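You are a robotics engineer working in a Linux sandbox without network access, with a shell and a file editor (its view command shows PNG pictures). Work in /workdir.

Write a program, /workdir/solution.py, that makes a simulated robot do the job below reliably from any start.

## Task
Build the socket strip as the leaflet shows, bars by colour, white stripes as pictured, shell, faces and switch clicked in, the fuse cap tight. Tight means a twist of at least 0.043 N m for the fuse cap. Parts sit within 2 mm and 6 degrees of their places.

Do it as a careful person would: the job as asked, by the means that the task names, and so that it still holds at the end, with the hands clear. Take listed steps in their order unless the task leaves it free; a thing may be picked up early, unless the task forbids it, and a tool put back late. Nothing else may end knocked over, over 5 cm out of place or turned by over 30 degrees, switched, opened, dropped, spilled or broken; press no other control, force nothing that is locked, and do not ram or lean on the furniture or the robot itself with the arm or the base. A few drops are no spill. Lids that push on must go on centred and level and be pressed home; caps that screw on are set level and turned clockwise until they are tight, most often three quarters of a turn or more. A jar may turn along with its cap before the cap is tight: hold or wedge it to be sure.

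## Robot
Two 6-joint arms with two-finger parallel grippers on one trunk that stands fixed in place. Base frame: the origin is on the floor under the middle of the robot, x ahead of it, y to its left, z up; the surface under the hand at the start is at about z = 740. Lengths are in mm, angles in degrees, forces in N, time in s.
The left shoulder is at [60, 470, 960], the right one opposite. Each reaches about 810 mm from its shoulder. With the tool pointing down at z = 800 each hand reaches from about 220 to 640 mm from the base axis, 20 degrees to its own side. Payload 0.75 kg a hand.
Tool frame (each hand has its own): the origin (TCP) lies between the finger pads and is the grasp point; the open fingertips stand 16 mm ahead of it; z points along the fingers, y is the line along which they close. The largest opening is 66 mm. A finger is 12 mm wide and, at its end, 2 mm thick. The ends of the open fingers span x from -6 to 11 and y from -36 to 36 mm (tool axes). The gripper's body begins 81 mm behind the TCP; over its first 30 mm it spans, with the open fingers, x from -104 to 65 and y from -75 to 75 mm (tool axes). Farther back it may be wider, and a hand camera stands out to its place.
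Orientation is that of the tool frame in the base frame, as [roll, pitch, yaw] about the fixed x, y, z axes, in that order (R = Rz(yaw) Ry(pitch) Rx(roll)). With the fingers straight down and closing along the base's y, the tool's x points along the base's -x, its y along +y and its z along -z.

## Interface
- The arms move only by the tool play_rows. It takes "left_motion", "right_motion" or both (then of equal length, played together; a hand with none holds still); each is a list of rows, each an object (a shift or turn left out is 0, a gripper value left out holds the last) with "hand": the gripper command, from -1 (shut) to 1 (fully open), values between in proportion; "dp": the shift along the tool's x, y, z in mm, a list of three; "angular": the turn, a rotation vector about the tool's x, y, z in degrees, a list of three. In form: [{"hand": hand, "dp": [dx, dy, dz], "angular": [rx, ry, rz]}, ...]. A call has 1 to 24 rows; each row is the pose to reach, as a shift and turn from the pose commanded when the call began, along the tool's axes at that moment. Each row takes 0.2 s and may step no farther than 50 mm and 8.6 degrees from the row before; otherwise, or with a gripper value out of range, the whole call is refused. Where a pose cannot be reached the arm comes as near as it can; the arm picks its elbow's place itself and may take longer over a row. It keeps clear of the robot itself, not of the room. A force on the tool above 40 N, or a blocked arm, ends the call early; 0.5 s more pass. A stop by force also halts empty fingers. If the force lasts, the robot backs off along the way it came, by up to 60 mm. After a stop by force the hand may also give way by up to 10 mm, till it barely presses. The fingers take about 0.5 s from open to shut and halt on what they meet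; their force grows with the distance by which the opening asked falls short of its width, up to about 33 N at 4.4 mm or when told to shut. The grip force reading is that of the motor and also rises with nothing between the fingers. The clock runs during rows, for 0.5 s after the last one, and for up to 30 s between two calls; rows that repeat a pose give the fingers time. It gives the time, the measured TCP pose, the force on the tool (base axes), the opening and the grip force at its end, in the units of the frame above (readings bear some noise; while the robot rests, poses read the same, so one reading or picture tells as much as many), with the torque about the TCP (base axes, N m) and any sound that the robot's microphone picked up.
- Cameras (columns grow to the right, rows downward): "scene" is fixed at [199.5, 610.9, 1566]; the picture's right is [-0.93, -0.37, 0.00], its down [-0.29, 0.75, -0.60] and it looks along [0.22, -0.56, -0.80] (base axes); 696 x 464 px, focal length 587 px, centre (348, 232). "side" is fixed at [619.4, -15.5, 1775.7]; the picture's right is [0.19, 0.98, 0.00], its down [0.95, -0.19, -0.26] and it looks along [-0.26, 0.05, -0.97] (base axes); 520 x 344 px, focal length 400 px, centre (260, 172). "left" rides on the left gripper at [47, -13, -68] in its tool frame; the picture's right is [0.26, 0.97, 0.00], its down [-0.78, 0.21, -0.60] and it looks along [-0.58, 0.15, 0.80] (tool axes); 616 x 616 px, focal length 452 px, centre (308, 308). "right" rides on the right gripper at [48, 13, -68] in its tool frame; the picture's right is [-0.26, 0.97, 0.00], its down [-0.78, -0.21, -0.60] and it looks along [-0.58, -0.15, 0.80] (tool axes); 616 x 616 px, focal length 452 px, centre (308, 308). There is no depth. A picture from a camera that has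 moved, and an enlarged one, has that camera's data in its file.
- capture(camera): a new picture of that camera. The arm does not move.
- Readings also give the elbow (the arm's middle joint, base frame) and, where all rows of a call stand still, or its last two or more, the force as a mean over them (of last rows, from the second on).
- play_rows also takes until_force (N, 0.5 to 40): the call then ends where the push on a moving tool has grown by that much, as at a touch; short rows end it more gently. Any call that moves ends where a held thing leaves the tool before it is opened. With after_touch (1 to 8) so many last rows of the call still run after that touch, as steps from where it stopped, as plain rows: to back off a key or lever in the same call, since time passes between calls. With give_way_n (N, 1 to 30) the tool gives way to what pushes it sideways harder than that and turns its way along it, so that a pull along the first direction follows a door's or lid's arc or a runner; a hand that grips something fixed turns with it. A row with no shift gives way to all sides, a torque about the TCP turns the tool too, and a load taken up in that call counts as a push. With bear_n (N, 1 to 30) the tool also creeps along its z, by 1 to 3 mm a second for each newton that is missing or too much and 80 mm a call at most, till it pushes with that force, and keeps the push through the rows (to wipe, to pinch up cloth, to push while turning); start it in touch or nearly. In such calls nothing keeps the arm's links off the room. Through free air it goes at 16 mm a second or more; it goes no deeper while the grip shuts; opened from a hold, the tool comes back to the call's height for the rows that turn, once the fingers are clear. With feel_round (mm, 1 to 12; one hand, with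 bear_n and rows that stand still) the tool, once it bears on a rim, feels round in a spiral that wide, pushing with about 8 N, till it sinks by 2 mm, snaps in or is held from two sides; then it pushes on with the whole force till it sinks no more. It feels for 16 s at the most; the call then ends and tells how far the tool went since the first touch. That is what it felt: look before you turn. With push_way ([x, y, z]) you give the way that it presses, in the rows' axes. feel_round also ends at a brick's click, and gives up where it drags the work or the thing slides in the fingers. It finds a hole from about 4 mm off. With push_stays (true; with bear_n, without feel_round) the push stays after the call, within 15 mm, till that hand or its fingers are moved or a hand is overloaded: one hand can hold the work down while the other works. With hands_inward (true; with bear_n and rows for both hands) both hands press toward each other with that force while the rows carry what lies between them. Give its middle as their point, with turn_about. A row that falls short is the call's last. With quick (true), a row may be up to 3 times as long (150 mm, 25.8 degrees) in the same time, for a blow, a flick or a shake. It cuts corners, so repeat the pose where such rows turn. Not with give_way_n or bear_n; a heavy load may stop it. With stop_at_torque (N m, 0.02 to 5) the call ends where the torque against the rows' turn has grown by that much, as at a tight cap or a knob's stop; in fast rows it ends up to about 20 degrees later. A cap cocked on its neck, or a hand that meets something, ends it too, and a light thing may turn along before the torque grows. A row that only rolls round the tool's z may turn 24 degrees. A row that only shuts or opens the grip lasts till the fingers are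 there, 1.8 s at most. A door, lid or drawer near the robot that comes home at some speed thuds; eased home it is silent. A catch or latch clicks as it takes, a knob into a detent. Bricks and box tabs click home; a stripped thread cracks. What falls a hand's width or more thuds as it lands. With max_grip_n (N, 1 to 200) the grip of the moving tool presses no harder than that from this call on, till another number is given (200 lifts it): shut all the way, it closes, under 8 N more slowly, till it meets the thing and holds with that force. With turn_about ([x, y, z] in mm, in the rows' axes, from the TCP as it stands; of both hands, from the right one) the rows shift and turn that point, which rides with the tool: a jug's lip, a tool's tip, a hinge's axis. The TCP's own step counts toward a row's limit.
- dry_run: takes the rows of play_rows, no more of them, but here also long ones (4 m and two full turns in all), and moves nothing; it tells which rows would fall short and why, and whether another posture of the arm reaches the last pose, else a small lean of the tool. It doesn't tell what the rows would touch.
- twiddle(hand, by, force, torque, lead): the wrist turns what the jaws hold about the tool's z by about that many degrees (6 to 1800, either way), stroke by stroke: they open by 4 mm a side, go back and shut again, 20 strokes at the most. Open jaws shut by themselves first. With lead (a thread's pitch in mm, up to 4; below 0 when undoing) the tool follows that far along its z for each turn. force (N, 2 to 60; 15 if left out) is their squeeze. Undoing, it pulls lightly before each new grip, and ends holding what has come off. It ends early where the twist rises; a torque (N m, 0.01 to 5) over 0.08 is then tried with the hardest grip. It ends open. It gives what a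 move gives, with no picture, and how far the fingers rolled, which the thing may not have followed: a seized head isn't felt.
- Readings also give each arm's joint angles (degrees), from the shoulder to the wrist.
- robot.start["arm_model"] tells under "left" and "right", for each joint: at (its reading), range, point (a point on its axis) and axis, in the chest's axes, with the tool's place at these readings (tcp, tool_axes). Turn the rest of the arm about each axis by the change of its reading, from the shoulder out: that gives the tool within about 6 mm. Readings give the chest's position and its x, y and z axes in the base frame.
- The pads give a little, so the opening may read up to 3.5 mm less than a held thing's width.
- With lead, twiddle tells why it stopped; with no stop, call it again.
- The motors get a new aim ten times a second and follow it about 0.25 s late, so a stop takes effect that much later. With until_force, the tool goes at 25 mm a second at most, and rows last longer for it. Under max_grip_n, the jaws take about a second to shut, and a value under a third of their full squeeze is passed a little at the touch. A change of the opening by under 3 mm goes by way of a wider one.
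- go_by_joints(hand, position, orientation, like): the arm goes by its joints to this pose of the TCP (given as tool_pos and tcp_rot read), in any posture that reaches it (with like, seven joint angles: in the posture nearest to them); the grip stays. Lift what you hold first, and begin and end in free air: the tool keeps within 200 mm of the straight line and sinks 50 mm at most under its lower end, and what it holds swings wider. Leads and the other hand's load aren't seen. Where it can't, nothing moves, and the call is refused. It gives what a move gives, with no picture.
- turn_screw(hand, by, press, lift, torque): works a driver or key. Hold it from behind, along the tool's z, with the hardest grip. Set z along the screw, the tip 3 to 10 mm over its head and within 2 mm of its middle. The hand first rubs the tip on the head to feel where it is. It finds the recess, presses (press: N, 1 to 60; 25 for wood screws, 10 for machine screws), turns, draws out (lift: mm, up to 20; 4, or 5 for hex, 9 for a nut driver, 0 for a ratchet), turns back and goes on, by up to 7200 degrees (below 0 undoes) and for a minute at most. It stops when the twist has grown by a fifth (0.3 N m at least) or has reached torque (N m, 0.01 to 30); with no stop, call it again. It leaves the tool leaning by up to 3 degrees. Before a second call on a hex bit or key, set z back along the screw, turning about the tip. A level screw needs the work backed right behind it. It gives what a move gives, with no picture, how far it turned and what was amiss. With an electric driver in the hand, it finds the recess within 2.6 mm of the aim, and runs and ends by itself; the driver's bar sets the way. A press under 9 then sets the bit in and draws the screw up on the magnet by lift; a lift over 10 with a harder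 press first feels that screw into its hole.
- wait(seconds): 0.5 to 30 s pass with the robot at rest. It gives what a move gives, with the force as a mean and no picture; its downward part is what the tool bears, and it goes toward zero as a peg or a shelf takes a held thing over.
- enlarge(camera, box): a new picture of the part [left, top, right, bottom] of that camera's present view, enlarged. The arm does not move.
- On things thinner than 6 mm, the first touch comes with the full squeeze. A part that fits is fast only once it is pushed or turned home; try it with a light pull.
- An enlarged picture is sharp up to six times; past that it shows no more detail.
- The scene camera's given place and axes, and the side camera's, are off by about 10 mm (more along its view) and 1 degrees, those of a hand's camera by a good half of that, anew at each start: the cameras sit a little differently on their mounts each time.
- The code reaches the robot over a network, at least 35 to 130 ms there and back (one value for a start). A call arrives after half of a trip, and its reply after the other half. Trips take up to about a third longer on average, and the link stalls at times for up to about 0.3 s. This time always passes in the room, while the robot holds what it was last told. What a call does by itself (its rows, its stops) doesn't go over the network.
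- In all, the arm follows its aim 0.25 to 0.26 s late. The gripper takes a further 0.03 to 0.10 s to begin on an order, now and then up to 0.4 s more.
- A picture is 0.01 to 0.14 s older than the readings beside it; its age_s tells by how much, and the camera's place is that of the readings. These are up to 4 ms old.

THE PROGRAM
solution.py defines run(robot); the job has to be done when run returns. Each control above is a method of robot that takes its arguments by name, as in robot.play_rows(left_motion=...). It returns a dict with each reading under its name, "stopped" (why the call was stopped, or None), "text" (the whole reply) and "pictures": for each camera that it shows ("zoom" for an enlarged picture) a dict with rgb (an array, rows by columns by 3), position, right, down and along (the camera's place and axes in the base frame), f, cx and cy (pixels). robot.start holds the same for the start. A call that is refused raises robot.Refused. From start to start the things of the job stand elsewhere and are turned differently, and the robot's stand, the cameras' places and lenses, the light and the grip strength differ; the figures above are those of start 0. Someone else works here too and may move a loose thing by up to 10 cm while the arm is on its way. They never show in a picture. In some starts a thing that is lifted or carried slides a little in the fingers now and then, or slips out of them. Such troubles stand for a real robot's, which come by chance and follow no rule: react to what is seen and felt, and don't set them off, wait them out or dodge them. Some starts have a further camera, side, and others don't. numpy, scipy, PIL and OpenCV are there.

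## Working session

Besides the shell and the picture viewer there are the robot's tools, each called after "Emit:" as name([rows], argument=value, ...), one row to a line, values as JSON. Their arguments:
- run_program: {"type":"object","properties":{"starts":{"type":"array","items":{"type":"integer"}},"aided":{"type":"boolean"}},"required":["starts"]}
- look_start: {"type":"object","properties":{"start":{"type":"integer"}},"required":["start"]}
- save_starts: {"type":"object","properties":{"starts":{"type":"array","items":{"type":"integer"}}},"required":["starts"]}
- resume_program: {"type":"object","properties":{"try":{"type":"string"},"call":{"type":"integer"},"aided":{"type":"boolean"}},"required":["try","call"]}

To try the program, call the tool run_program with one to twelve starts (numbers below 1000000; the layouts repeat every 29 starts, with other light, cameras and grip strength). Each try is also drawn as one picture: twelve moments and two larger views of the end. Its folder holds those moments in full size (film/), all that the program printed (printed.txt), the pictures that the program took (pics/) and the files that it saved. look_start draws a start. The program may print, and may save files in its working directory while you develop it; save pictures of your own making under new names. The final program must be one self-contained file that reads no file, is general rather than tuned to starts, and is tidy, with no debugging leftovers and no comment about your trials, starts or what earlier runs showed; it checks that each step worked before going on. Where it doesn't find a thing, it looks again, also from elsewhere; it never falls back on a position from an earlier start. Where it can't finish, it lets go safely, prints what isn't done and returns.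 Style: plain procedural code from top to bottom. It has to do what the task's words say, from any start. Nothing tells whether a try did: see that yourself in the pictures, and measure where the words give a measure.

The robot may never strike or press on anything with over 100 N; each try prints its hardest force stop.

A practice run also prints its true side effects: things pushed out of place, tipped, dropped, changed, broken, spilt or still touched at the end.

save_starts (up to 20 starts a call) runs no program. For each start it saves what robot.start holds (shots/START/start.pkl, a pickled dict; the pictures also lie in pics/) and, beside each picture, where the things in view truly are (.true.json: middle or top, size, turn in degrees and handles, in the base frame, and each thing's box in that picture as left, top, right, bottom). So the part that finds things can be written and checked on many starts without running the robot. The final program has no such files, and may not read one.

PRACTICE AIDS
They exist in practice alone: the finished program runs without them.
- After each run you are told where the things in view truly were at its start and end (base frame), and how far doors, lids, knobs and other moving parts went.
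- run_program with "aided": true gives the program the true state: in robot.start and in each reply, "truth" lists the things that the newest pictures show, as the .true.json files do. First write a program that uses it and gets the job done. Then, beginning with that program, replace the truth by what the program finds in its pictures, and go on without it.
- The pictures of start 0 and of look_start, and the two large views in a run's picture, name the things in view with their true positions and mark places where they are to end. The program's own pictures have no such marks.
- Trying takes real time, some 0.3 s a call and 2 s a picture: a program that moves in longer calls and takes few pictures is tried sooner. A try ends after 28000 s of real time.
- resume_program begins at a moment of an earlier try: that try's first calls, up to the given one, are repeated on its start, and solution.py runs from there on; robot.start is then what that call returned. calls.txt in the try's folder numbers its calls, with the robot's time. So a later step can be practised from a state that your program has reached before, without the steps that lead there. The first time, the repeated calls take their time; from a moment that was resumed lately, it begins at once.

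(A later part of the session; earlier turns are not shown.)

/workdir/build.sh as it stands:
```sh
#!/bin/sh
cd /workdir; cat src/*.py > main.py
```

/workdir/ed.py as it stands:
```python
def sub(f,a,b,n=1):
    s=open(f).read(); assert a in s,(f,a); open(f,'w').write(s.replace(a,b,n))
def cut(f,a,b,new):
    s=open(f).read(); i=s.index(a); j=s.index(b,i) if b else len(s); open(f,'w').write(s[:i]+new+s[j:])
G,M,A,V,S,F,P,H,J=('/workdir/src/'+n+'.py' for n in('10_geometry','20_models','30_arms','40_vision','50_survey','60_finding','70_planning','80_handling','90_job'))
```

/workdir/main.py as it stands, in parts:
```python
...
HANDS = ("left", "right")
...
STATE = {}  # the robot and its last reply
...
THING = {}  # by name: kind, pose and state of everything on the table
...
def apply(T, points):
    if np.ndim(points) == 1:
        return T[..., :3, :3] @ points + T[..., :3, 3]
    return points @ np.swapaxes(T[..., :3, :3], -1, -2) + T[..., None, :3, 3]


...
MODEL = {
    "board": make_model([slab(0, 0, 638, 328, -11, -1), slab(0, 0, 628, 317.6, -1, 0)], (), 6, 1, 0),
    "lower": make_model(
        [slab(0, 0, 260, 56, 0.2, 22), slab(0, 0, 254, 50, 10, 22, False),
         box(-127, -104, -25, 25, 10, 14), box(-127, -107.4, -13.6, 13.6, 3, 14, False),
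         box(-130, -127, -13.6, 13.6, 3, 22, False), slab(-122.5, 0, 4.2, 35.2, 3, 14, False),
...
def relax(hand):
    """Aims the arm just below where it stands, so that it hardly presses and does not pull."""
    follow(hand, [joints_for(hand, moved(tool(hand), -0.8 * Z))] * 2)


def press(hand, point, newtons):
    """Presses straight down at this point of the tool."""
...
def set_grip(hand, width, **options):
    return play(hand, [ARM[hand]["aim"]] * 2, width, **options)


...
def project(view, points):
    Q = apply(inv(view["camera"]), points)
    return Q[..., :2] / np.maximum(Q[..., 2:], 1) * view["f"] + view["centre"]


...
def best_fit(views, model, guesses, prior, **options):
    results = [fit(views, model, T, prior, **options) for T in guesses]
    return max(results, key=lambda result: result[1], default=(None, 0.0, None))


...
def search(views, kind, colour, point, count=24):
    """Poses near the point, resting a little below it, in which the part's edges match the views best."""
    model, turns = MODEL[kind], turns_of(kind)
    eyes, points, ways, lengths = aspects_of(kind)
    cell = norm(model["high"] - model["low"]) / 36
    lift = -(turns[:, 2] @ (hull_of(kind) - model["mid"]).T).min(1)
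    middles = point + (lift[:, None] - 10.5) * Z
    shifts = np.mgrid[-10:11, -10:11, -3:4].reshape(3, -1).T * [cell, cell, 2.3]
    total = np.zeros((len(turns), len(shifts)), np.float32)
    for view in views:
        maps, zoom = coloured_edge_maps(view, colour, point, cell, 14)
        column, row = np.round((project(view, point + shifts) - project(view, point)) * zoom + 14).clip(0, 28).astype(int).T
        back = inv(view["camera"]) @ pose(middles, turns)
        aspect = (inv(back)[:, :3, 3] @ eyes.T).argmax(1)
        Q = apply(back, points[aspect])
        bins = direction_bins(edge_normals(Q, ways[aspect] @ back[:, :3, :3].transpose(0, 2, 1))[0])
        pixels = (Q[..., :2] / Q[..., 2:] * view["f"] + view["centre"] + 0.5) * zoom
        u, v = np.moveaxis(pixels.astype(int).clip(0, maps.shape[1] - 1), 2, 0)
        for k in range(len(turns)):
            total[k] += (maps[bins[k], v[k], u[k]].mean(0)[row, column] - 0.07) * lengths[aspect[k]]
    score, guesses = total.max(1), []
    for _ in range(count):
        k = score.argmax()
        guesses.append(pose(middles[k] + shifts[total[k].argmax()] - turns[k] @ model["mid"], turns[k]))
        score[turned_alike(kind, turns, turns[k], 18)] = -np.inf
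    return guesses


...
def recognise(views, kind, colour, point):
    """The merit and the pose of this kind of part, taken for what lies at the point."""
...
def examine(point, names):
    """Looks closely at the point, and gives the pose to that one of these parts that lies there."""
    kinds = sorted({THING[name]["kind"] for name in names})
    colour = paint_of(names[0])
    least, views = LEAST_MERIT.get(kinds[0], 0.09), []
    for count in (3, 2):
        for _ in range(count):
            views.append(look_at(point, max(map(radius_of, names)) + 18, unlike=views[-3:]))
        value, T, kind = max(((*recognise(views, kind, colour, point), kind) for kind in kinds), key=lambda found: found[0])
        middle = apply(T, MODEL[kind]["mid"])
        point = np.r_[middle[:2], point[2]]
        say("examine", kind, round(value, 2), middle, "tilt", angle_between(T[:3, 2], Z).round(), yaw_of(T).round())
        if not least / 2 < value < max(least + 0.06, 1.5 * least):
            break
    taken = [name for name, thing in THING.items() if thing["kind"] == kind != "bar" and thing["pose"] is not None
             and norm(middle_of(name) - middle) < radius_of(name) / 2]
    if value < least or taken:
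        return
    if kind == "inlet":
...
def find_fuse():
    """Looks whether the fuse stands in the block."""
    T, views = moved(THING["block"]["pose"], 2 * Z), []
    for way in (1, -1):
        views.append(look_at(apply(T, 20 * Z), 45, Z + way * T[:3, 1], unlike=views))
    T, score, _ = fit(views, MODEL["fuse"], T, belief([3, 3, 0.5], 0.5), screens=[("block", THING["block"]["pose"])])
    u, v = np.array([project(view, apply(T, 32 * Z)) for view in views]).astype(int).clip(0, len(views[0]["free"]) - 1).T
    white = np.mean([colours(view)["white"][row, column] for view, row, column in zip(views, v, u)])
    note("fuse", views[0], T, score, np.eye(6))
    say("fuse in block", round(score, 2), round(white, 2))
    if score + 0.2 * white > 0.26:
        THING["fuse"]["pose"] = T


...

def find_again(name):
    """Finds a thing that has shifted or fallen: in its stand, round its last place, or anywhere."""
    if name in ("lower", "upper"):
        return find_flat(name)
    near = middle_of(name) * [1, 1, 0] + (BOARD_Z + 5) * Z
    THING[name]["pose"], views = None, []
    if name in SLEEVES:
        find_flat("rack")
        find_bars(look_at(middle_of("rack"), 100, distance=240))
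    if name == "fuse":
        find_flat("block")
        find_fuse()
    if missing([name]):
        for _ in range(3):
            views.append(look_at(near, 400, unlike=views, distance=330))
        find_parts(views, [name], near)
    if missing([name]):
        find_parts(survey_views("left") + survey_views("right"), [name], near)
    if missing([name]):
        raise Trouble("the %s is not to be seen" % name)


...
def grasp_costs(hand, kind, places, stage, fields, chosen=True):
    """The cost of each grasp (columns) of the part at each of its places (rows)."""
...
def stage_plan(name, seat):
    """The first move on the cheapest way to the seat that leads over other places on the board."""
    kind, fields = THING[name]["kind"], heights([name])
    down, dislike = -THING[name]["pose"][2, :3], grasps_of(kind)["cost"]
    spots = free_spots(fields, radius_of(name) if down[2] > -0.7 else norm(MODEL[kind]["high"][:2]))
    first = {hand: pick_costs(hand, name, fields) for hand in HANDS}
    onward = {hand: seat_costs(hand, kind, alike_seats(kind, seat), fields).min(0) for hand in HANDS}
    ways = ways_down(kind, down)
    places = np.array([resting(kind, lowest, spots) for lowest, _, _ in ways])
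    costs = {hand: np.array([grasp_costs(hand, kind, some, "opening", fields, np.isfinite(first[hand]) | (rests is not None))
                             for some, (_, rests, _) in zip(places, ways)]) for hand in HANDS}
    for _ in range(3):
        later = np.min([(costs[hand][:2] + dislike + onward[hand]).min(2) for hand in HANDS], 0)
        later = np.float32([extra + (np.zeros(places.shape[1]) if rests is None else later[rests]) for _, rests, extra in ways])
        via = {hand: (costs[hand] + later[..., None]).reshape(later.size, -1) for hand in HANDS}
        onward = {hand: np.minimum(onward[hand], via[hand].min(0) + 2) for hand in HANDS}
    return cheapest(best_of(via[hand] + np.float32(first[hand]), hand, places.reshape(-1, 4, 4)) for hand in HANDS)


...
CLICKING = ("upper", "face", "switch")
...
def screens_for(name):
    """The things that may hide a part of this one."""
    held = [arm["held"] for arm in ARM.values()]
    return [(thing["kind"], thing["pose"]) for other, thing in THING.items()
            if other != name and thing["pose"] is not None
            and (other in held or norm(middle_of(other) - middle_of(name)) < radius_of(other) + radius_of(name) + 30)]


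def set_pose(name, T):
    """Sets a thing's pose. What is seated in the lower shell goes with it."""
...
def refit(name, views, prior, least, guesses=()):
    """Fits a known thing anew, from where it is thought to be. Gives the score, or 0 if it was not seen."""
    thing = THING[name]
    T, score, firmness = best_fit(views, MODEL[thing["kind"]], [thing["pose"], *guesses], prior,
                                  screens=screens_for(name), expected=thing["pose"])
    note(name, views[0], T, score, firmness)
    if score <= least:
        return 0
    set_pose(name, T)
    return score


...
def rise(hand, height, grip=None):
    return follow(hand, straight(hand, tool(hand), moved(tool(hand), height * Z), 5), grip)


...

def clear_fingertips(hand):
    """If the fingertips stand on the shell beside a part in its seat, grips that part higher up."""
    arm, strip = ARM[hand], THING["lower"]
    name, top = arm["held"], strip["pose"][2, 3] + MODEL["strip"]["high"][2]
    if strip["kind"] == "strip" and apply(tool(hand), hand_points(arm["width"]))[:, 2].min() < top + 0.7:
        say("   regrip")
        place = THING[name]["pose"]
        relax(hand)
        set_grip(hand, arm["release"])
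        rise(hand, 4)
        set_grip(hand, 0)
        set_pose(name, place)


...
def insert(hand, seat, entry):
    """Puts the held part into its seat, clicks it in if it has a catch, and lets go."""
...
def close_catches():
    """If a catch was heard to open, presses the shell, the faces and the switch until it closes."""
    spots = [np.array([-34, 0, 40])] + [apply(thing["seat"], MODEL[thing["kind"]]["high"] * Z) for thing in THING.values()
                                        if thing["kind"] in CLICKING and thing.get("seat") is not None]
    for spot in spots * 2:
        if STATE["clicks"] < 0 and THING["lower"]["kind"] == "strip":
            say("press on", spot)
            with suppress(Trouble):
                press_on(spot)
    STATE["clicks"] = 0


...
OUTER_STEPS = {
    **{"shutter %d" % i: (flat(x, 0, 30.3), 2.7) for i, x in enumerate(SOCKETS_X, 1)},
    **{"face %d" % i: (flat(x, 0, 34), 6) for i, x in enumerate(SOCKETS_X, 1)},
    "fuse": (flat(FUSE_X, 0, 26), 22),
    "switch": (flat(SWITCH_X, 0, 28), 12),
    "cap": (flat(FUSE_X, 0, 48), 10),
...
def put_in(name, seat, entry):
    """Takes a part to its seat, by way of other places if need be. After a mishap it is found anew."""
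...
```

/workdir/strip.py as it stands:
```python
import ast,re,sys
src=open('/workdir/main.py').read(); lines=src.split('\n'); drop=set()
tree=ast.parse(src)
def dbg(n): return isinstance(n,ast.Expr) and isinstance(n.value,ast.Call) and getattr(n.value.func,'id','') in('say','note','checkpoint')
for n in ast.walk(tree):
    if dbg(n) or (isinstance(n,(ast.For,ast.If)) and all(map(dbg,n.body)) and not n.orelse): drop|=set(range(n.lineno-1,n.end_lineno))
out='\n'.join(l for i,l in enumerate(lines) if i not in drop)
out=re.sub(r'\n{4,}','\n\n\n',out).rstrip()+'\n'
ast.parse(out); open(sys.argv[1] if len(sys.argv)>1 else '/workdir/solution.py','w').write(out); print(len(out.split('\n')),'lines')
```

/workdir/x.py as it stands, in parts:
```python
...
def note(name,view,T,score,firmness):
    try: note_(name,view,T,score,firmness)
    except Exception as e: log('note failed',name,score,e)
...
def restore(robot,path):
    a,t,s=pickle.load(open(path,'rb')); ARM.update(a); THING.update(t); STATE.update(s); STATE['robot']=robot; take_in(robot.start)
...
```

```bash
cd /workdir && cat src/40_vision.py src/50_survey.py
```

```text
# ---------------------------------------------------------------------------- fitting models

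WIDE = ((2, 6), (2, 4), (1, 5), (1, 3), (0, 4), (0, 2))  # pyramid level, reach in its pixels
NARROW = WIDE[2:]


def camera_pose(picture):
    axes = np.array([picture["right"], picture["down"], picture["along"]]).T
    return pose(picture["position"], Rotation.from_matrix(axes).as_matrix())


def make_view(hand, picture):
    view = dict(hand=hand, rgb=picture["rgb"], f=picture["f"], width=ARM[hand]["width"],
                centre=np.array([picture["cx"], picture["cy"]]) - 0.5,
                q=joints_at(hand, camera_pose(picture) @ inv(ARM[hand]["given_mount"])))
    update_view(view)
    return view


def update_view(view):
    """Sets the view's camera pose by the calibration, and masks the fingers."""
    hand = view["hand"]
    view["tool"] = true_pose(hand, view["q"])
    view["camera"] = view["tool"] @ mount(hand)
    view["free"] = np.ones(view["rgb"].shape[:2], np.uint8)
    for side in (-1, 1):
        for backs in ((0, 45), (45, 72)):
            corners = []
            for back in backs:
                rear, front, inner, outer = finger_section(view["width"], back)
                corners += [(x, side * y, 16 - back) for y in (inner, outer)
                            for x in (rear, front + 8 * (back > 45))]
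            pixels = project(view, apply(view["tool"], np.array(corners))).clip(-9000, 9000)
            cv2.fillConvexPoly(view["free"], cv2.convexHull(np.round(pixels).astype(np.int32)), 0)
    view["free"] = cv2.erode(view["free"], np.ones((9, 9), np.uint8))


def snap(hand, point=None, radius=0):
    """A new view; given a point, enlarged to this radius around it."""
    if point is None:
        return make_view(hand, STATE["robot"].capture(camera=hand)["pictures"][hand])
    lens = ARM[hand]["lens"]
    p = apply(inv(tool(hand) @ mount(hand)), point)
    size = lens["size"]
    half = np.clip(lens["f"] * radius / p[2], size / 10, size / 2)
    u, v = np.clip(p[:2] / p[2] * lens["f"] + [lens["cx"], lens["cy"]], half, size - half)
    part = [int(u - half), int(v - half), int(u - half) + int(2 * half), int(v - half) + int(2 * half)]
    return make_view(hand, STATE["robot"].enlarge(camera=hand, box=part)["pictures"]["zoom"])


def snap_blank(hand):
    """A view without a picture, to tell what the camera would see."""
    lens = ARM[hand]["lens"]
    view = dict(hand=hand, rgb=np.zeros((lens["size"],) * 2), f=lens["f"], width=ARM[hand]["width"],
                centre=np.array([lens["cx"], lens["cy"]]), q=ARM[hand]["q"])
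    update_view(view)
    return view


def pyramid(view, level):
    if "levels" not in view:
        view["levels"] = [cv2.GaussianBlur(np.log(view["rgb"].astype(np.float32) + 20), (0, 0), 0.7)]
    while len(view["levels"]) <= level:
        view["levels"].append(cv2.pyrDown(view["levels"][-1]))
    return view["levels"][level]


def project(view, points):
    Q = apply(inv(view["camera"]), points)
    return Q[..., :2] / np.maximum(Q[..., 2:], 1) * view["f"] + view["centre"]


def in_sight(view, pixels):
    u, v = np.round(pixels).clip(-1, 9999).astype(int).T
    rows, columns = view["free"].shape
    seen = (u > 3) & (v > 3) & (u < columns - 4) & (v < rows - 4)
    seen[seen] = view["free"][v[seen], u[seen]] > 0
    return seen


def edge_normals(Q, D):
    """Unit normals in the picture of edges with these places and directions in the camera frame."""
    tangent = D[..., :2] - Q[..., :2] / Q[..., 2:] * D[..., 2:]
    return unit(tangent)[..., ::-1] * [1, -1], norm(tangent, axis=-1)


def edges_in_view(view, model, T, screens=()):
    """The model's edges that are in sight: points, pixels, normals there and weights."""
    eye = view["camera"][:3, 3]
    P, D, W = visible_edges(model, apply(inv(T), eye))
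    P, R = apply(T, P), view["camera"][:3, :3]
    Q = (P - eye) @ R
    normal, length = edge_normals(Q, D @ T[:3, :3].T @ R)
    pixels = project(view, P)
    keep = in_sight(view, pixels) & (length > 0.15) & (Q[:, 2] > 20)
    for kind, place in screens:
        back = inv(place)
        ahead = P[keep] + 0.8 * unit(eye - P[keep])
        keep[keep] = ~screened(MODEL[kind], apply(back, ahead), apply(back, eye))
    return P[keep], pixels[keep], normal[keep], W[keep]


def edge_candidates(view, pixels, normal, level, reach):
    """Offsets and strengths of the three strongest edges along each normal."""
    steps = np.arange(-reach - 2, reach + 3)
    tangent = normal[:, ::-1] * [1, -1]
    grid = (pixels[:, None, None] / 2**level + steps[:, None] * normal[:, None, None]
            + np.array([-1.5, 0, 1.5])[:, None, None] * tangent[:, None, None])
    profile = cv2.remap(pyramid(view, level), grid.reshape(len(pixels), -1, 2).astype(np.float32), None,
                        cv2.INTER_LINEAR, borderMode=cv2.BORDER_REPLICATE)
    profile = profile.reshape(len(pixels), 3, -1, 3).mean(1)
    slope = norm(profile[:, 2:] - profile[:, :-2], axis=2)
    a, b, c = slope[:, :-2], slope[:, 1:-1], slope[:, 2:]
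    strength = np.where((b >= a) & (b > c), b, 0)
    offset = steps[2:-2] + np.clip(0.5 * (a - c) / np.minimum(a - 2 * b + c, -1e-6), -1, 1)
    best = np.argsort(-strength, 1)[:, :3]
    return np.take_along_axis(offset, best, 1) * 2**level, np.take_along_axis(strength, best, 1)


def belief(shift, turn, axes=np.eye(3)):
    """The weight of a prior pose that is known to within this shift and turn along the axes."""
    weight = np.zeros((6, 6))
    weight[:3, :3] = axes / np.square(shift) @ axes.T
    weight[3:, 3:] = axes / np.square(turn) @ axes.T
    return weight


def pixel_slopes(view, P, normal, centre):
    """How far edges move along their normals as their body shifts, and turns about the centre."""
    Q = apply(inv(view["camera"]), P)
    slope = np.c_[normal, -np.sum(normal * Q[:, :2], 1) / Q[:, 2]] * view["f"] / Q[:, 2:]
    slope = slope @ view["camera"][:3, :3].T
    return np.c_[slope, np.radians(np.cross(P - centre, slope))]


def fit(views, model, T, prior, stages=WIDE, screens=(), expected=None):
    """Fits a model's edges to the views. Gives the pose, a score (0 to 1) and the fit's weight."""
    expected = T if expected is None else expected
    for level, reach in stages:
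        centre = apply(T, model["mid"])
        drift = np.r_[centre - apply(expected, model["mid"]), turn_of(T @ inv(expected))]
        rows = []
        for view in views:
            P, pixels, normal, W = edges_in_view(view, model, T, screens)
            if len(P):
                J = pixel_slopes(view, P, normal, centre)
                rows.append((J, W) + edge_candidates(view, pixels, normal, level, reach))
        if sum(len(row[0]) for row in rows) < 12:
            return T, 0.0, np.zeros((6, 6))
        J, W, offset, strength = (np.concatenate(column) for column in zip(*rows))
        quality = (strength / (strength + 0.06)) ** 2
        step, index = np.zeros(6), np.arange(len(J))
        for scale in np.geomspace(0.7 * reach, max(0.9, 0.2 * reach), 5) * 2**level:
            match = quality / (1 + ((offset - (J @ step)[:, None]) / scale) ** 2) ** 2
            best = match.argmax(1)
            weight = match[index, best] * W * 0.25 / scale**2
            firmness = J.T @ (J * weight[:, None])
            step = np.linalg.solve(firmness + prior, J.T @ (weight * offset[index, best]) - prior @ drift)
        T = nudged(T, step, centre)
    return T, float(match[index, best] @ W / W.sum()), firmness


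def edge_maps(view, level, margin):
    """For twelve directions, how much of an edge with that normal each pixel shows."""
    gx, gy = (cv2.Sobel(pyramid(view, level), cv2.CV_32F, *d) / 4 for d in ((1, 0), (0, 1)))
    xx, xy, yy = (gx * gx).sum(2), (gx * gy).sum(2), (gy * gy).sum(2)
    strength, direction = np.sqrt(xx + yy), 0.5 * np.arctan2(2 * xy, xx - yy)
    strength = strength / (strength + 0.12) * view["free"][:: 2**level, :: 2**level]
    maps = [cv2.GaussianBlur(strength * np.cos(direction - k * np.float32(np.pi / 12)) ** 8, (0, 0), 0.7)
            for k in range(12)]
    maps = np.pad(maps, ((0, 0), (margin, margin + 1), (margin, margin + 1)))
    return np.lib.stride_tricks.sliding_window_view(maps, (2 * margin + 1,) * 2, (1, 2))


def direction_bins(normal):
    return np.round(np.arctan2(normal[..., 1], normal[..., 0]) * 12 / np.pi).astype(int) % 12


def slide(view, model, guesses, level, margin, screens=()):
    """Slides each guess over the picture to where its edges match best; the best come first."""
    maps = edge_maps(view, level, margin)
    found = []
    for T in guesses:
        P, pixels, normal, W = edges_in_view(view, model, T, screens)
        some = slice(None, None, len(P) // 300 + 1)
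        if len(P) > 12:
            u, v = np.round(pixels[some] / 2**level).astype(int).T
            score = np.tensordot(W[some], maps[direction_bins(normal[some]), v, u], 1) / W[some].sum()
            row, column = np.unravel_index(score.argmax(), score.shape)
            depth = apply(inv(view["camera"]), P)[:, 2].mean()
            shift = np.array([column - margin, row - margin, 0]) * 2**level * depth / view["f"]
            found.append((score.max(), moved(T, view["camera"][:3, :3] @ shift)))
    return [T for _, T in sorted(found, key=lambda pair: -pair[0])]


def best_fit(views, model, guesses, prior, **options):
    results = [fit(views, model, T, prior, **options) for T in guesses]
    return max(results, key=lambda result: result[1], default=(None, 0.0, None))


# ---------------------------------------------------------------------------- survey

# Where the left hand's camera looks (x, y), from how far, and the tool's yaw and tilt.
SURVEY = ((470, 50, 400, -35, 0), (440, 90, 330, 90, -37), (440, 270, 390, -20, -20),
          (470, 60, 350, -105, -5), (460, 60, 390, 170, -35), (480, 250, 400, -175, -30))

ERROR_SIZES = np.array([0.5, 0.5, 0.5, 2.5, 2.5, 2.5, 10, 5, 5, 7, 7, 7, 1.2, 1.2, 1.2])
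MAP_CELL = 2.0
MAP_XY = np.dstack(np.mgrid[200:800:MAP_CELL, -520:520:MAP_CELL])


def looking(hand, point, distance, yaw, tilt):
    """The tool pose that has the point in the middle of the picture."""
    T = downward(np.zeros(3), yaw, tilt)
    camera = T @ mount(hand)
    return moved(T, point - camera[..., :3, 2] * distance - camera[..., :3, 3])


def begin(robot):
    STATE.update(robot=robot, mishaps=0, clicks=0)
    for hand in HANDS:
        picture = robot.start["pictures"][hand]
        ARM[hand] = dict(errors=np.zeros(15), bias=np.zeros(6), held=None,
                         given_mount=inv(read_pose(robot.start, hand)) @ camera_pose(picture),
                         lens=dict(f=picture["f"], cx=picture["cx"], cy=picture["cy"], size=len(picture["rgb"])))
    take_in(robot.start)
    for hand in HANDS:
        q = ARM[hand]["q"]
        ARM[hand]["aim"] = q - trailing(q, np.zeros(6))


def plan_view(view, picture, z):
    """The picture laid onto the map's grid at this height, and where it is valid."""
    pixels = project(view, np.dstack([MAP_XY, np.full(MAP_XY.shape[:2], z)]))
    pixels = pixels.clip(-99, 9999).astype(np.float32)
    return (cv2.remap(picture, pixels, None, cv2.INTER_LINEAR),
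            cv2.remap(view["free"], pixels, None, cv2.INTER_NEAREST).astype(np.float32))


def shell_guesses(view):
    """Places and turns of light bars of a shell's size with something darker on both sides."""
    light, valid = plan_view(view, pyramid(view, 0).min(2), BOARD_Z + 18)
    layers = cv2.resize(np.dstack([light * valid, valid]), None, fx=0.5, fy=0.5, interpolation=cv2.INTER_AREA)
    middle = cv2.resize(MAP_XY, layers.shape[1::-1], interpolation=cv2.INTER_AREA)
    grid = np.dstack(np.mgrid[-35:36, -35:36]) * 2 * MAP_CELL
    yaws, scores = np.arange(0, 180, 6), []
    for yaw in yaws:
        along, across = np.moveaxis(grid @ about(2, yaw)[:2, :2], 2, 0)
        sums = [cv2.filter2D(layers, -1, np.float32(band / band.sum()), borderType=cv2.BORDER_CONSTANT)
                for band in ((abs(along) < 128) & (abs(across - y) < half)
                             for y, half in ((0, 24), (-41, 7), (41, 7)))]
        inner, *beside = (s[..., 0] / np.maximum(s[..., 1], 0.01) for s in sums)
        scores.append((inner - np.maximum(*beside)) * np.sqrt(sums[0][..., 1].clip(0)) * (sums[0][..., 1] > 0.3))
    score, yaw, guesses = np.max(scores, 0), yaws[np.argmax(scores, 0)], []
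    for _ in range(3):
        cell = np.unravel_index(score.argmax(), score.shape)
        if score[cell] > 0.1:
            guesses.append(flat(*middle[cell], BOARD_Z, yaw[cell]))
            along, across = np.moveaxis((middle - middle[cell]) @ about(2, yaw[cell])[:2, :2], 2, 0)
            score[(abs(along) < 200) & (abs(across) < 45)] = 0
    return guesses


def sighting(view, name, T, firmness):
    """A fitted pose of a landmark, or of the fingers, for the calibration."""
    doubt = inv(firmness + belief(100, 30)) + inv(belief(0.3, 0.06))
    return dict(hand=view["hand"], q=view["q"], name=name, seen=inv(view["camera"]) @ T,
                root=np.linalg.cholesky(inv(doubt)).T)


def calibrate(sightings, views):
    """Finds the arms' errors with which all sightings show the landmarks flat and in one place."""
    names = sorted({s["name"] for s in sightings} - {"fingers"})

    def sighted(s, errors):
        return true_pose(s["hand"], s["q"], errors) @ mount(s["hand"], errors) @ s["seen"]

    def misfit(s, x):
        errors = x[:, 15 * HANDS.index(s["hand"]):][:, :15]
        T = sighted(s, errors)
        if s["name"] == "fingers":
            expected, mid = true_pose(s["hand"], s["q"], errors), np.zeros(3)
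        else:
            place = x[:, 30 + 3 * names.index(s["name"]):]
            expected, mid = flat(place[:, 0], place[:, 1], BOARD_Z, place[:, 2]), MODEL[s["name"]]["mid"]
        return np.c_[apply(T, mid) - apply(expected, mid), turn_of(T @ inv(expected))] @ s["root"].T

    x = [ARM[hand]["errors"] for hand in HANDS]
    for name in names:
        T = np.array([sighted(s, ARM[s["hand"]]["errors"]) for s in sightings if s["name"] == name])
        typical = T[np.sqrt(norm((T[:, None] - T) * [90, 90, 90, 1], axis=(2, 3))).sum(1).argmin()]
        x.append([*typical[:2, 3], yaw_of(typical)])
    x = np.concatenate(x)
    weight = 1 / np.r_[ERROR_SIZES, ERROR_SIZES, np.full(3 * len(names), 1e4)] ** 2
    for tolerance in np.r_[np.geomspace(100, 4, 7), 4]:
        trials = x + np.r_[np.zeros((1, len(x))), np.eye(len(x)) * 1e-3]
        e = np.stack([misfit(s, trials) for s in sightings], 1)
        trust = 1 / (1 + (norm(e[0], axis=1) / tolerance) ** 2)
        e = (e * trust[:, None]).reshape(len(trials), -1)
        J = (e[1:] - e[0]).T / 1e-3
        x = x - np.linalg.solve(J.T @ J + np.diag(weight), J.T @ e[0] + weight * x)
    ARM["left"]["errors"], ARM["right"]["errors"] = x[:15], x[15:30]
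    for s, value in zip(sightings, trust):
        s["trust"] = value
    for view in views:
        update_view(view)
    return {name: flat(a, b, BOARD_Z, yaw) for name, (a, b, yaw) in zip(names, x[30:].reshape(-1, 3))}


def find_shell(view, kind, guesses, prior):
    guesses = [T @ flat(x, 0, 0, yaw) for T in guesses for yaw in (0, 180) for x in (-40, 0, 40)]
    return best_fit([view], MODEL[kind], slide(view, MODEL[kind], guesses, 1, 14)[:3], prior)


def fused(views, pictures, z):
    """The mean of the views' pictures on the map."""
    layers = [plan_view(view, picture, z) for view, picture in zip(views, pictures)]
    count = sum(valid for _, valid in layers)
    return sum(layer * valid for layer, valid in layers) / np.maximum(count, 1), count > 0


def on_map(T, kind, margin=0):
    """The map's cells under a thing that lies flat."""
    local = (MAP_XY - T[:2, 3]) @ T[:2, :2]
    model = MODEL[kind]
    return ((local > model["low"][:2] - margin) & (local < model["high"][:2] + margin)).all(2)


def find_board(views, shell):
    """The board is the patch that has the colour of the shell's surroundings."""
    around = on_map(shell, "lower", 45) & ~on_map(shell, "lower", 20)
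    layers = [plan_view(view, pyramid(view, 0), BOARD_Z) for view in views]
    votes = count = 0
    for layer, valid in layers:
        ring = layer[around & (valid > 0)]
        if len(ring) > 300:
            darker = ring[ring[:, 1] <= np.median(ring[:, 1])]
            change = layer - np.median(darker, 0)
            alike = (abs(change[..., 1]) < 0.4) & (abs(change[..., 2] - change[..., 0]) < 0.12)
            votes, count = votes + alike * valid, count + valid
    patch = cv2.morphologyEx(np.uint8(votes > count / 2), cv2.MORPH_OPEN, np.ones((5, 5), np.uint8))
    labels = cv2.connectedComponents(patch)[1]
    cells = MAP_XY[labels == np.bincount(labels[around & (patch > 0)]).argmax()]
    middle, (length, width), yaw = cv2.minAreaRect(cells.astype(np.float32))
    guess = flat(*middle, BOARD_Z, yaw + 90 * (width > length))
    guesses = [guess @ flat(x, y, 0) for x in (0, -20, 20) for y in (0, -20, 20)]
    return best_fit(views, MODEL["board"], guesses, belief([20, 20, 0.1], [0.01, 0.01, 3]))[0]


def sight_fingers(views):
    """Fits the fingers to all views of one camera, which tells how that sits on its hand."""
    first = views[0]
    views = [dict(view, camera=first["camera"], free=np.ones_like(view["free"])) for view in views]
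    shifts = np.mgrid[-6:7:6, -6:7:6, -18:19:6].reshape(3, -1).T @ first["camera"][:3, :3].T
    model = finger_model(first["width"])
    rough = best_fit(views[:3], model, moved(first["tool"], shifts), belief(6, 0.7), stages=WIDE[:4])[0]
    T, score, firmness = fit(views, model, rough, belief(3, 1), NARROW)
    say("fingers", score)
    return [sighting(first, "fingers", T, firmness / 3)] * 3 if score > 0.45 else []


def sight_shells(views):
    """Searches each view for the two shells."""
    sightings = []
    for view in views:
        guesses = shell_guesses(view)
        found = {kind: find_shell(view, kind, guesses, belief(30, 6)) for kind in ("lower", "upper")}
        for kind, (T, score, firmness) in found.items():
            rivals = [other for U, other, _ in found.values()
                      if other > score > 0 and norm(U[:2, 3] - T[:2, 3]) < 60]
            if score > 0.5 and not rivals:
                sightings.append(sighting(view, kind, T, firmness))
    return sightings


def sight_landmarks(views, places):
    """Fits the landmarks in each view, from where they are thought to be."""
    sightings = []
    for view in views:
        for name, place in places.items():
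            screens = [(other, T) for other, T in places.items() if other not in (name, "board")]
            T, score, firmness = fit([view], MODEL[name], place, belief(10, 2), screens=screens)
            if score > 0.4:
                sightings.append(sighting(view, name, T, firmness))
    return sightings


def calibrate_by(views):
    """Calibrates both arms by their fingers, the shells and the board, and gives the places of these."""
    fingers = [s for hand in HANDS for s in sight_fingers([view for view in views if view["hand"] == hand])]
    if len({s["hand"] for s in fingers}) < 2:
        return None
    calibrate(fingers, views)
    places = calibrate(fingers + sight_shells(views), views)
    for turn in range(3):
        if not {"lower", "upper"} <= set(places):
            return None
        if turn == 1:
            places["board"] = find_board(views, places["lower"])
        sightings = sight_landmarks(views, places)
        places = calibrate(fingers + sightings, views)
    trusted = [s["hand"] for s in sightings if s["trust"] > 0.5]
    say("calibrated", [trusted.count(hand) for hand in HANDS], len(sightings))
    return places if len(places) == 3 and min(map(trusted.count, HANDS)) >= 6 else None


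def survey_views(hand, shift=(0, 0)):
    views, side = [], SIDE[hand]
    for x, y, distance, yaw, tilt in SURVEY:
        goal = looking(hand, np.array([x + shift[0], side * y + shift[1], BOARD_Z]), distance, side * yaw, tilt)
        if within_range(joints_for(hand, goal)) and body_gap(goal) > 10:
            bring(hand, goal)
            views.append(snap(hand))
    return views


def look_at(point, radius, toward=Z, hands=HANDS, unlike=(), distance=190):
    """A close view of the point, from about the given direction and not from those of others."""
    yaw, tilt = (a.ravel() for a in np.meshgrid(np.arange(0, 360, 15), np.arange(-45, 31, 7.5)))
    options = []
    for hand in hands:
        poses = looking(hand, point, distance, yaw, tilt)
        back = -(poses @ mount(hand))[:, :3, 2]
        lowest = apply(poses, carried_points(hand))[..., 2].min(1)
        poses = moved(poses, back * (np.maximum(BOARD_Z + 80 - lowest, 0) / back[:, 2])[:, None])
        q = joints_for(hand, poses)
        cost = angle_between(back, toward) + 0.12 * abs(q - ARM[hand]["q"]).max(1)
        cost += 25 * (hand != STATE.get("active")) + 1000 * (~within_range(q, 3) | (body_gap(poses) < 15))
        cost += 4 * np.maximum(angle_between(back, Z) - 45, 0)
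        for view in unlike:
            cost += 3 * np.maximum(40 - angle_between(back, view["camera"][:3, 3] - point), 0)
        options.append((cost.min(), hand, poses[cost.argmin()]))
    cost, hand, goal = min(options, key=lambda option: option[0])
    if cost >= 1000:
        raise OutOfReach("no camera reaches the place %s" % point.round())
    bring(hand, goal)
    return snap(hand, point, radius)
```

```bash
cd /workdir && sed -n '470,474p' runs/045_start39/calls.txt; cat > solution.py <<'EOF'
import sys; sys.path.insert(0,"/workdir")
from x import *
def run(robot):
    restore(robot,'/workdir/runs/045_start39/state_shutter 3.pkl')
    put_in('face 1',*OUTER_STEPS['face 1'])
EOF
```

```text
470 886.9 s enlarge
471 891.5 s play_rows
472 893.2 s play_rows
473 893.3 s enlarge
474 897.5 s play_rows
```

Emit:
resume_program(try="045_start39", call=472)

```text
start 39: the program ran to its end; ended at 1029 s after 78 calls; force stops 0; side effects: none; picture: runs/046_start39/film.png
truly, at the start (base frame, mm): lower shell middle [582.0, 54.0, 762.0], turned -65.0 degrees; brown contact bar middle [359.0, 237.0, 764.0], turned -90.0 degrees; green contact bar middle [394.0, 237.0, 764.0], turned -90.0 degrees; blue contact bar middle [429.0, 237.0, 764.0], turned -90.0 degrees; power inlet middle [599.0, 242.0, 763.0], turned 130.0 degrees; fuse holder middle [493.0, 311.0, 773.0], turned 129.0 degrees; ceramic fuse middle [357.0, -150.0, 769.0], turned -90.0 degrees; safety shutter middle [360.0, -101.0, 757.0], turned -139.0 degrees; safety shutter middle [460.0, -247.0, 757.0], turned 32.0 degrees; safety shutter middle [635.0, -109.0, 757.0], turned 78.0 degrees; upper shell middle [414.0, 20.0, 762.0], turned -90.0 degrees; switch button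 middle [542.0, -226.0, 763.0], turned -151.0 degrees; fuse cap middle [391.0, -272.0, 758.0], turned 70.0 degrees; socket face middle [568.0, -124.0, 758.0], turned -158.0 degrees; socket face middle [594.0, -316.0, 753.0], turned 67.0 degrees; socket face middle [648.0, -196.0, 756.0], turned -4.0 degrees
truly, at the end (base frame, mm): lower shell middle [420.0, -47.0, 762.0], turned -64.0 degrees; brown contact bar middle [427.0, -94.0, 765.0], turned -64.0 degrees; green contact bar middle [440.0, -88.0, 765.0], turned 116.0 degrees; blue contact bar middle [452.0, -82.0, 765.0], turned 116.0 degrees; power inlet middle [367.0, 60.0, 766.0], turned -64.0 degrees; fuse holder middle [383.0, 26.0, 776.0], turned -64.0 degrees; ceramic fuse middle [357.0, -150.0, 769.0], turned -90.0 degrees; safety shutter middle [461.0, -132.0, 788.0], turned 116.0 degrees; safety shutter middle [440.0, -87.0, 788.0], turned 116.0 degrees; safety shutter middle [418.0, -43.0, 788.0], turned 116.0 degrees; upper shell middle [420.0, -47.0, 780.0], turned -64.0 degrees; switch button middle [542.0, -226.0, 763.0], turned -151.0 degrees; fuse cap middle [391.0, -272.0, 758.0], turned 70.0 degrees; socket face middle [417.0, -42.0, 793.0], turned -64.0 degrees; socket face middle [594.0, -316.0, 753.0], turned 68.0 degrees; socket face middle [649.0, -196.0, 755.0], turned -3.0 degrees
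```

```bash
cd /workdir && cut -c1-130 runs/046_start39/log.txt | head -40
```

```text
face 1 direct right 4.0 t 893.2
carry face 1 right 1.4 [ 420. -210.  751.] 165.0 tilt 0.0
  [1] sight_part face 1 0.01 [-0.4  0.7 -0. ] [0.  0.  0.2] sd [0.8 0.4 1.3]
Trying again: the face 1 is not where it was
examine face 0.97 [566.2 -57.8 758.2] tilt 0.0 -156.0
  [2] find_parts face 1 0.97 [0. 0. 0.] [ 0. -0.  0.] sd [1. 1. 1.]
face 1 direct right 4.4 t 930.4
  [3] sight_part face 1 0.65 [-0.2 -0.1 -0.3] [-0.1 -0.1  0. ] sd [0.1 0.  0.1]
   at grasp [-2.9  0.7  3.6] 20
  [4] sight_part face 1 0.65 [ 0.2 -0.1 -0.3] [ 0.  0. -0.] sd [0.1 0.  0.1]
   at grasp [-2.1  0.3  1.7] 20
   closed 45.2 46.0 [-1.2 -0.6 -2.9]
  [5] pick face 1 0.54 [-0.2 -0.2 -0.1] [-0.   0.6  0. ] sd [1. 1. 1.]
   in hand 0.54 0.57 change 0.2 [-0.1  0.1  0.1] [-0.1 -0.1  0.1]
  [6] insert face 1 0.57 [-0.2  0.1 -0.5] [ 0.   0.  -0.1] sd [1. 1. 1.]
  [7] sees_strip lower 0.75 [-0.6 -0.4 -0.2] [ 0.1  0.  -0.1] sd [0.1 0.1 0.3]
   peck [0. 0. 0.] [-1.2  0.9  6.5] [-0.2 -1.4  9.3]
   peck [ 0.2 -0.1  0. ] [-0.2  0.   2.1] [-0.4 -0.5  2.4]
   press 8 [423.1 -53.3 806.7] [-1.4 -1.2 13.8]
   swung [423.4 -53.  806.6] [-1.2 -0.8 14.4]
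   regrip
      * heard: snap
Trying again: the face 1 slipped from the fingers
  [8] sees_strip lower 0.67 [-0.   0.2 -0.2] [ 0.1 -0.1  0.3] sd [0.1 0.1 0.3]
  [9] sees_strip lower 0.70 [ 0.6 -0.   0.1] [-0.1 -0.   0.1] sd [0.1 0.1 0.2]
  [10] recover face 1 1.08 [-0.   0.1  0.6] [-0.2 -0.4 -0.7] sd [1. 1. 1.]
  [11] recover face 1 1.08 [-0.   0.1  0.6] [-0.2 -0.4 -0.7] sd [1. 1. 1.]
   gap [108. 105.  77.  51. 106. 105. 106. 105.] 0.8
  [12] sight_part face 1 0.65 [-0.4  0.2  0.2] [ 0.2 -0.4 -0.1] sd [0.1 0.  0.1]
   at grasp [-1.   0.4 -1.1] 20
   closed 45.1 46.0 [1.6 1.3 0.9]
  [13] fasten_in_place face 1 0.59 [ 0.   0.2 -0.2] [-0.1 -0.  -0. ] sd [1. 1. 1.]
```

```bash
cd /workdir && grep -h "\* " runs/045_*/log.txt runs/041_*/log.txt | sed 's/[0-9.-]\+/N/g' | cut -c1-200 | sort | uniq -c | sort -rn | head; tail -12 runs/046_start39/log.txt | cut -c1-120; grep -n -B1 -A1 "left the tool" runs/046_start39/calls.txt | head
```

```text
     36       * heard: snap
   regrip
      * heard: snap
Trying again: the face 1 slipped from the fingers
  [8] sees_strip lower 0.67 [-0.   0.2 -0.2] [ 0.1 -0.1  0.3] sd [0.1 0.1 0.3]
  [9] sees_strip lower 0.70 [ 0.6 -0.   0.1] [-0.1 -0.   0.1] sd [0.1 0.1 0.2]
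  [10] recover face 1 1.08 [-0.   0.1  0.6] [-0.2 -0.4 -0.7] sd [1. 1. 1.]
  [11] recover face 1 1.08 [-0.   0.1  0.6] [-0.2 -0.4 -0.7] sd [1. 1. 1.]
   gap [108. 105.  77.  51. 106. 105. 106. 105.] 0.8
  [12] sight_part face 1 0.65 [-0.4  0.2  0.2] [ 0.2 -0.4 -0.1] sd [0.1 0.  0.1]
   at grasp [-1.   0.4 -1.1] 20
   closed 45.1 46.0 [1.6 1.3 0.9]
  [13] fasten_in_place face 1 0.59 [ 0.   0.2 -0.2] [-0.1 -0.  -0. ] sd [1. 1. 1.]
```

```bash
cd /workdir && export OPENBLAS_NUM_THREADS=1 && cat > e1.py <<'EOF'
from ed import *
sub(H,'''        place = THING[name]["pose"]
        relax(hand)
        set_grip(hand, arm["release"])
        rise(hand, 4)
        set_grip(hand, 0)
        set_pose(name, place)
''','''        place, arm["held"] = THING[name]["pose"], None
        relax(hand)
        set_grip(hand, arm["release"])
        rise(hand, 4)
        set_grip(hand, 0)
        arm["held"] = name
        set_pose(name, place)
''')
sub(H,'''            clear_fingertips(hand)
            press(hand, 16 * Z, newtons)''','''            clear_fingertips(hand)
        if STATE["clicks"] < 1:
            press(hand, 16 * Z, newtons)''')
sub(P,'''    costs = {hand: np.array([grasp_costs(hand, kind, some, "opening", fields, np.isfinite(first[hand]) | (rests is not None))
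                             for some, (_, rests, _) in zip(places, ways)]) for hand in HANDS}
''','''    costs = {hand: np.array([grasp_costs(hand, kind, some, "opening", fields,
                                         np.isfinite(first[hand]) | (rests is not None))
                             for some, (_, rests, _) in zip(places, ways)]) for hand in HANDS}
''')
sub(P,'''        later = np.float32([extra + (np.zeros(places.shape[1]) if rests is None else later[rests]) for _, rests, extra in ways])
''','''        later = np.float32([extra + (np.zeros(places.shape[1]) if rests is None else later[rests])
                            for _, rests, extra in ways])
''')
sub(F,'''        column, row = np.round((project(view, point + shifts) - project(view, point)) * zoom + 14).clip(0, 28).astype(int).T
''','''        moves = (project(view, point + shifts) - project(view, point)) * zoom
        column, row = np.round(moves + 14).clip(0, 28).astype(int).T
''')
sub(F,'''        value, T, kind = max(((*recognise(views, kind, colour, point), kind) for kind in kinds), key=lambda found: found[0])
''','''        value, T, kind = max(((*recognise(views, kind, colour, point), kind) for kind in kinds),
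                             key=lambda found: found[0])
''')
sub(F,'''    u, v = np.array([project(view, apply(T, 32 * Z)) for view in views]).astype(int).clip(0, len(views[0]["free"]) - 1).T
''','''    tops = np.array([project(view, apply(T, 32 * Z)) for view in views])
    u, v = tops.astype(int).clip(0, len(views[0]["free"]) - 1).T
''')
sub(H,'''    spots = [np.array([-34, 0, 40])] + [apply(thing["seat"], MODEL[thing["kind"]]["high"] * Z) for thing in THING.values()
                                        if thing["kind"] in CLICKING and thing.get("seat") is not None]
''','''    spots = [np.array([-34, 0, 40])]
    spots += [apply(thing["seat"], MODEL[thing["kind"]]["high"] * Z) for thing in THING.values()
              if thing["kind"] in CLICKING and thing.get("seat") is not None]
''')
sub(J,'''        self_''','''''') if False else None
sub(J,'''    find_again''','''    find_again''') if False else None
sub(H,'''    find_again(name)


''','''    find_again(name)


''') if False else None
EOF
python e1.py && ./build.sh && python strip.py solution.py && awk 'length>120' solution.py; grep -n -E "say\(|note\(|checkpoint|open\(|pickle" solution.py; cat > lint.py <<'EOF'
import ast,sys,builtins,re
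src=open(sys.argv[1]).read(); t=ast.parse(src)
top={n.name for n in t.body if isinstance(n,(ast.FunctionDef,ast.ClassDef))}
for n in t.body:
    if isinstance(n,(ast.Assign,)):
        for x in n.targets:
            top|={y.id for y in ast.walk(x) if isinstance(y,ast.Name) and isinstance(y.ctx,ast.Store)}
    if isinstance(n,(ast.Import,ast.ImportFrom)): top|={(a.asname or a.name) for a in n.names}
loads=[n.id for n in ast.walk(t) if isinstance(n,ast.Name) and isinstance(n.ctx,ast.Load)]
print('unused top',[x for x in top if x not in loads])
for f in t.body:
    if isinstance(f,ast.FunctionDef):
        st={n.id for n in ast.walk(f) if isinstance(n,ast.Name) and isinstance(n.ctx,ast.Store)}|{a.arg for n in ast.walk(f) if isinstance(n,ast.arguments) for a in n.args+([n.kwarg] if n.kwarg else [])}|{n.name for n in ast.walk(f) if isinstance(n,(ast.FunctionDef,ast.ExceptHandler)) and n is not f and n.name}
        ld={n.id for n in ast.walk(f) if isinstance(n,ast.Name) and isinstance(n.ctx,ast.Load)}
        if st-ld-{'_'}: print(f.name,'unused',st-ld-{'_'})
        und=ld-st-top-set(dir(builtins))
        if und: print(f.name,'UNDEFINED',und)
EOF
python lint.py solution.py
```

```text
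2526 lines
unused top ['run']
refit unused {'firmness'}
```

```bash
cd /workdir && cat > e1.py <<'EOF'
from ed import *
sub(H,'''    T, score, firmness = best_fit(views, MODEL[thing["kind"]], [thing["pose"], *guesses], prior,
                                  screens=screens_for(name), expected=thing["pose"])
    note(name, views[0], T, score, firmness)''','''    T, score, _ = best_fit(views, MODEL[thing["kind"]], [thing["pose"], *guesses], prior,
                           screens=screens_for(name), expected=thing["pose"])
    note(name, views[0], T, score, _)''')
EOF
python e1.py && ./build.sh && python strip.py solution.py && python lint.py solution.py && cp solution.py fallback1.py
```

```text
2526 lines
unused top ['run']
```

Emit:
run_program(starts=[34,50])

```text
start 34: the program ran to its end; ended at 2864 s after 1609 calls; force stops 0; side effects: none; picture: runs/047_start34/film.png
truly, at the start (base frame, mm): lower shell middle [509.0, 70.0, 762.0], turned -90.0 degrees; brown contact bar middle [359.0, 287.0, 764.0], turned -90.0 degrees; green contact bar middle [394.0, 287.0, 764.0], turned -90.0 degrees; blue contact bar middle [429.0, 287.0, 764.0], turned -90.0 degrees; power inlet middle [293.0, 231.0, 752.0], turned 113.0 degrees; fuse holder middle [464.0, 279.0, 773.0], turned -11.0 degrees; ceramic fuse middle [357.0, -100.0, 769.0], turned -90.0 degrees; safety shutter middle [585.0, -208.0, 757.0], turned 79.0 degrees; safety shutter middle [628.0, 16.0, 757.0], turned -46.0 degrees; safety shutter middle [293.0, -84.0, 746.0], turned -142.0 degrees; upper shell middle [405.0, 54.0, 762.0], turned 79.0 degrees; switch button middle [601.0, -53.0, 763.0], turned -160.0 degrees; fuse cap middle [376.0, -324.0, 747.0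], turned 81.0 degrees; socket face middle [499.0, -110.0, 758.0], turned -90.0 degrees; socket face middle [463.0, -257.0, 754.0], turned -5.0 degrees; socket face middle [537.0, -196.0, 758.0], turned -180.0 degrees
truly, at the end (base frame, mm): lower shell middle [392.0, 104.0, 767.0], turned -73.0 degrees; brown contact bar middle [393.0, 57.0, 768.0], turned -73.0 degrees; green contact bar middle [406.0, 61.0, 768.0], turned -73.0 degrees; blue contact bar middle [419.0, 65.0, 769.0], turned -73.0 degrees; power inlet middle [357.0, 218.0, 775.0], turned -74.0 degrees; fuse holder middle [368.0, 182.0, 790.0], turned -70.0 degrees; safety shutter middle [405.0, 59.0, 791.0], turned 107.0 degrees; safety shutter middle [391.0, 108.0, 793.0], turned 107.0 degrees; safety shutter middle [420.0, 12.0, 789.0], turned -73.0 degrees; upper shell middle [392.0, 103.0, 785.0], turned -73.0 degrees; switch button middle [377.0, 152.0, 799.0], turned -105.0 degrees; fuse cap middle [351.0, -1.0, 758.0], turned 60.0 degrees; socket face middle [391.0, 108.0, 798.0], turned -73.0 degrees; socket face middle [420.0, 12.0, 794.0], turned -73.0 degrees; socket face middle [405.0, 60.0, 796.0], turned -73.0 degrees; card tray left front ear middle [346.0, -413.0, 741.0], turned to 0.0 degrees (shut 90.0, open 0.0)
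truly, parts that move: card tray left front ear turns from 90 (shut) to 0 (open) degrees: 0 at the start, 0 to 0 on the way, 0 at the end
Trying again: the switch is not where it was
Trying again: the cap does not go in
Trying again: the cap does not go in
Trying again: the cap does not go in
Trying again: the cap does not go in
Trying again: the cap does not go in
Trying again: the cap does not go in
Trying again: the cap does not go in
Trying again: the cap does not go in
Trying again: the cap does not go in
Trying again: the cap does not go in
Stopped: the cap could not be put in
Not done: cap

start 50: the program ran to its end; ended at 1860 s after 1039 calls; force stops 0; side effects: none; picture: runs/047_start50/film.png
truly, at the start (base frame, mm): lower shell middle [509.0, 70.0, 762.0], turned -90.0 degrees; brown contact bar middle [359.0, 287.0, 764.0], turned -90.0 degrees; green contact bar middle [394.0, 287.0, 764.0], turned -90.0 degrees; blue contact bar middle [429.0, 287.0, 764.0], turned -90.0 degrees; power inlet middle [295.0, 254.0, 755.0], turned -32.0 degrees; fuse holder middle [481.0, 322.0, 773.0], turned -38.0 degrees; ceramic fuse middle [357.0, -100.0, 769.0], turned -90.0 degrees; safety shutter middle [571.0, -2.0, 757.0], turned 18.0 degrees; safety shutter middle [353.0, -287.0, 746.0], turned -61.0 degrees; safety shutter middle [559.0, -122.0, 757.0], turned -173.0 degrees; upper shell middle [414.0, 70.0, 762.0], turned -90.0 degrees; switch button middle [478.0, -198.0, 763.0], turned -152.0 degrees; fuse cap middle [303.0, -259.0, 749.0], turned -44.0 degrees; socket face middle [499.0, -110.0, 758.0], turned -90.0 degrees; socket face middle [461.0, -254.0, 755.0], turned 170.0 degrees; socket face middle [634.0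, -177.0, 758.0], turned 95.0 degrees
truly, at the end (base frame, mm): lower shell middle [390.0, 39.0, 762.0], turned -77.0 degrees; brown contact bar middle [386.0, -8.0, 765.0], turned 103.0 degrees; green contact bar middle [400.0, -5.0, 765.0], turned 103.0 degrees; blue contact bar middle [414.0, -3.0, 765.0], turned -77.0 degrees; power inlet middle [364.0, 155.0, 766.0], turned -77.0 degrees; fuse holder middle [372.0, 119.0, 776.0], turned 100.0 degrees; ceramic fuse middle [372.0, 119.0, 793.0], turned -56.0 degrees; safety shutter middle [389.0, 43.0, 788.0], turned 103.0 degrees; safety shutter middle [411.0, -54.0, 788.0], turned -77.0 degrees; safety shutter middle [400.0, -4.0, 788.0], turned -77.0 degrees; upper shell middle [390.0, 39.0, 780.0], turned -77.0 degrees; switch button middle [378.0, 89.0, 792.0], turned -63.0 degrees; fuse cap middle [372.0, 119.0, 807.0], turned 138.0 degrees; socket face middle [389.0, 44.0, 793.0], turned -77.0 degrees; socket face middle [400.0, -5.0, 793.0], turned -77.0 degrees; socket face middle [411.0, -54.0, 793.0], turned -77.0 degrees
Trying again: the inlet does not go in
Trying again: the face 1 is not where it was
The socket strip is built.
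```

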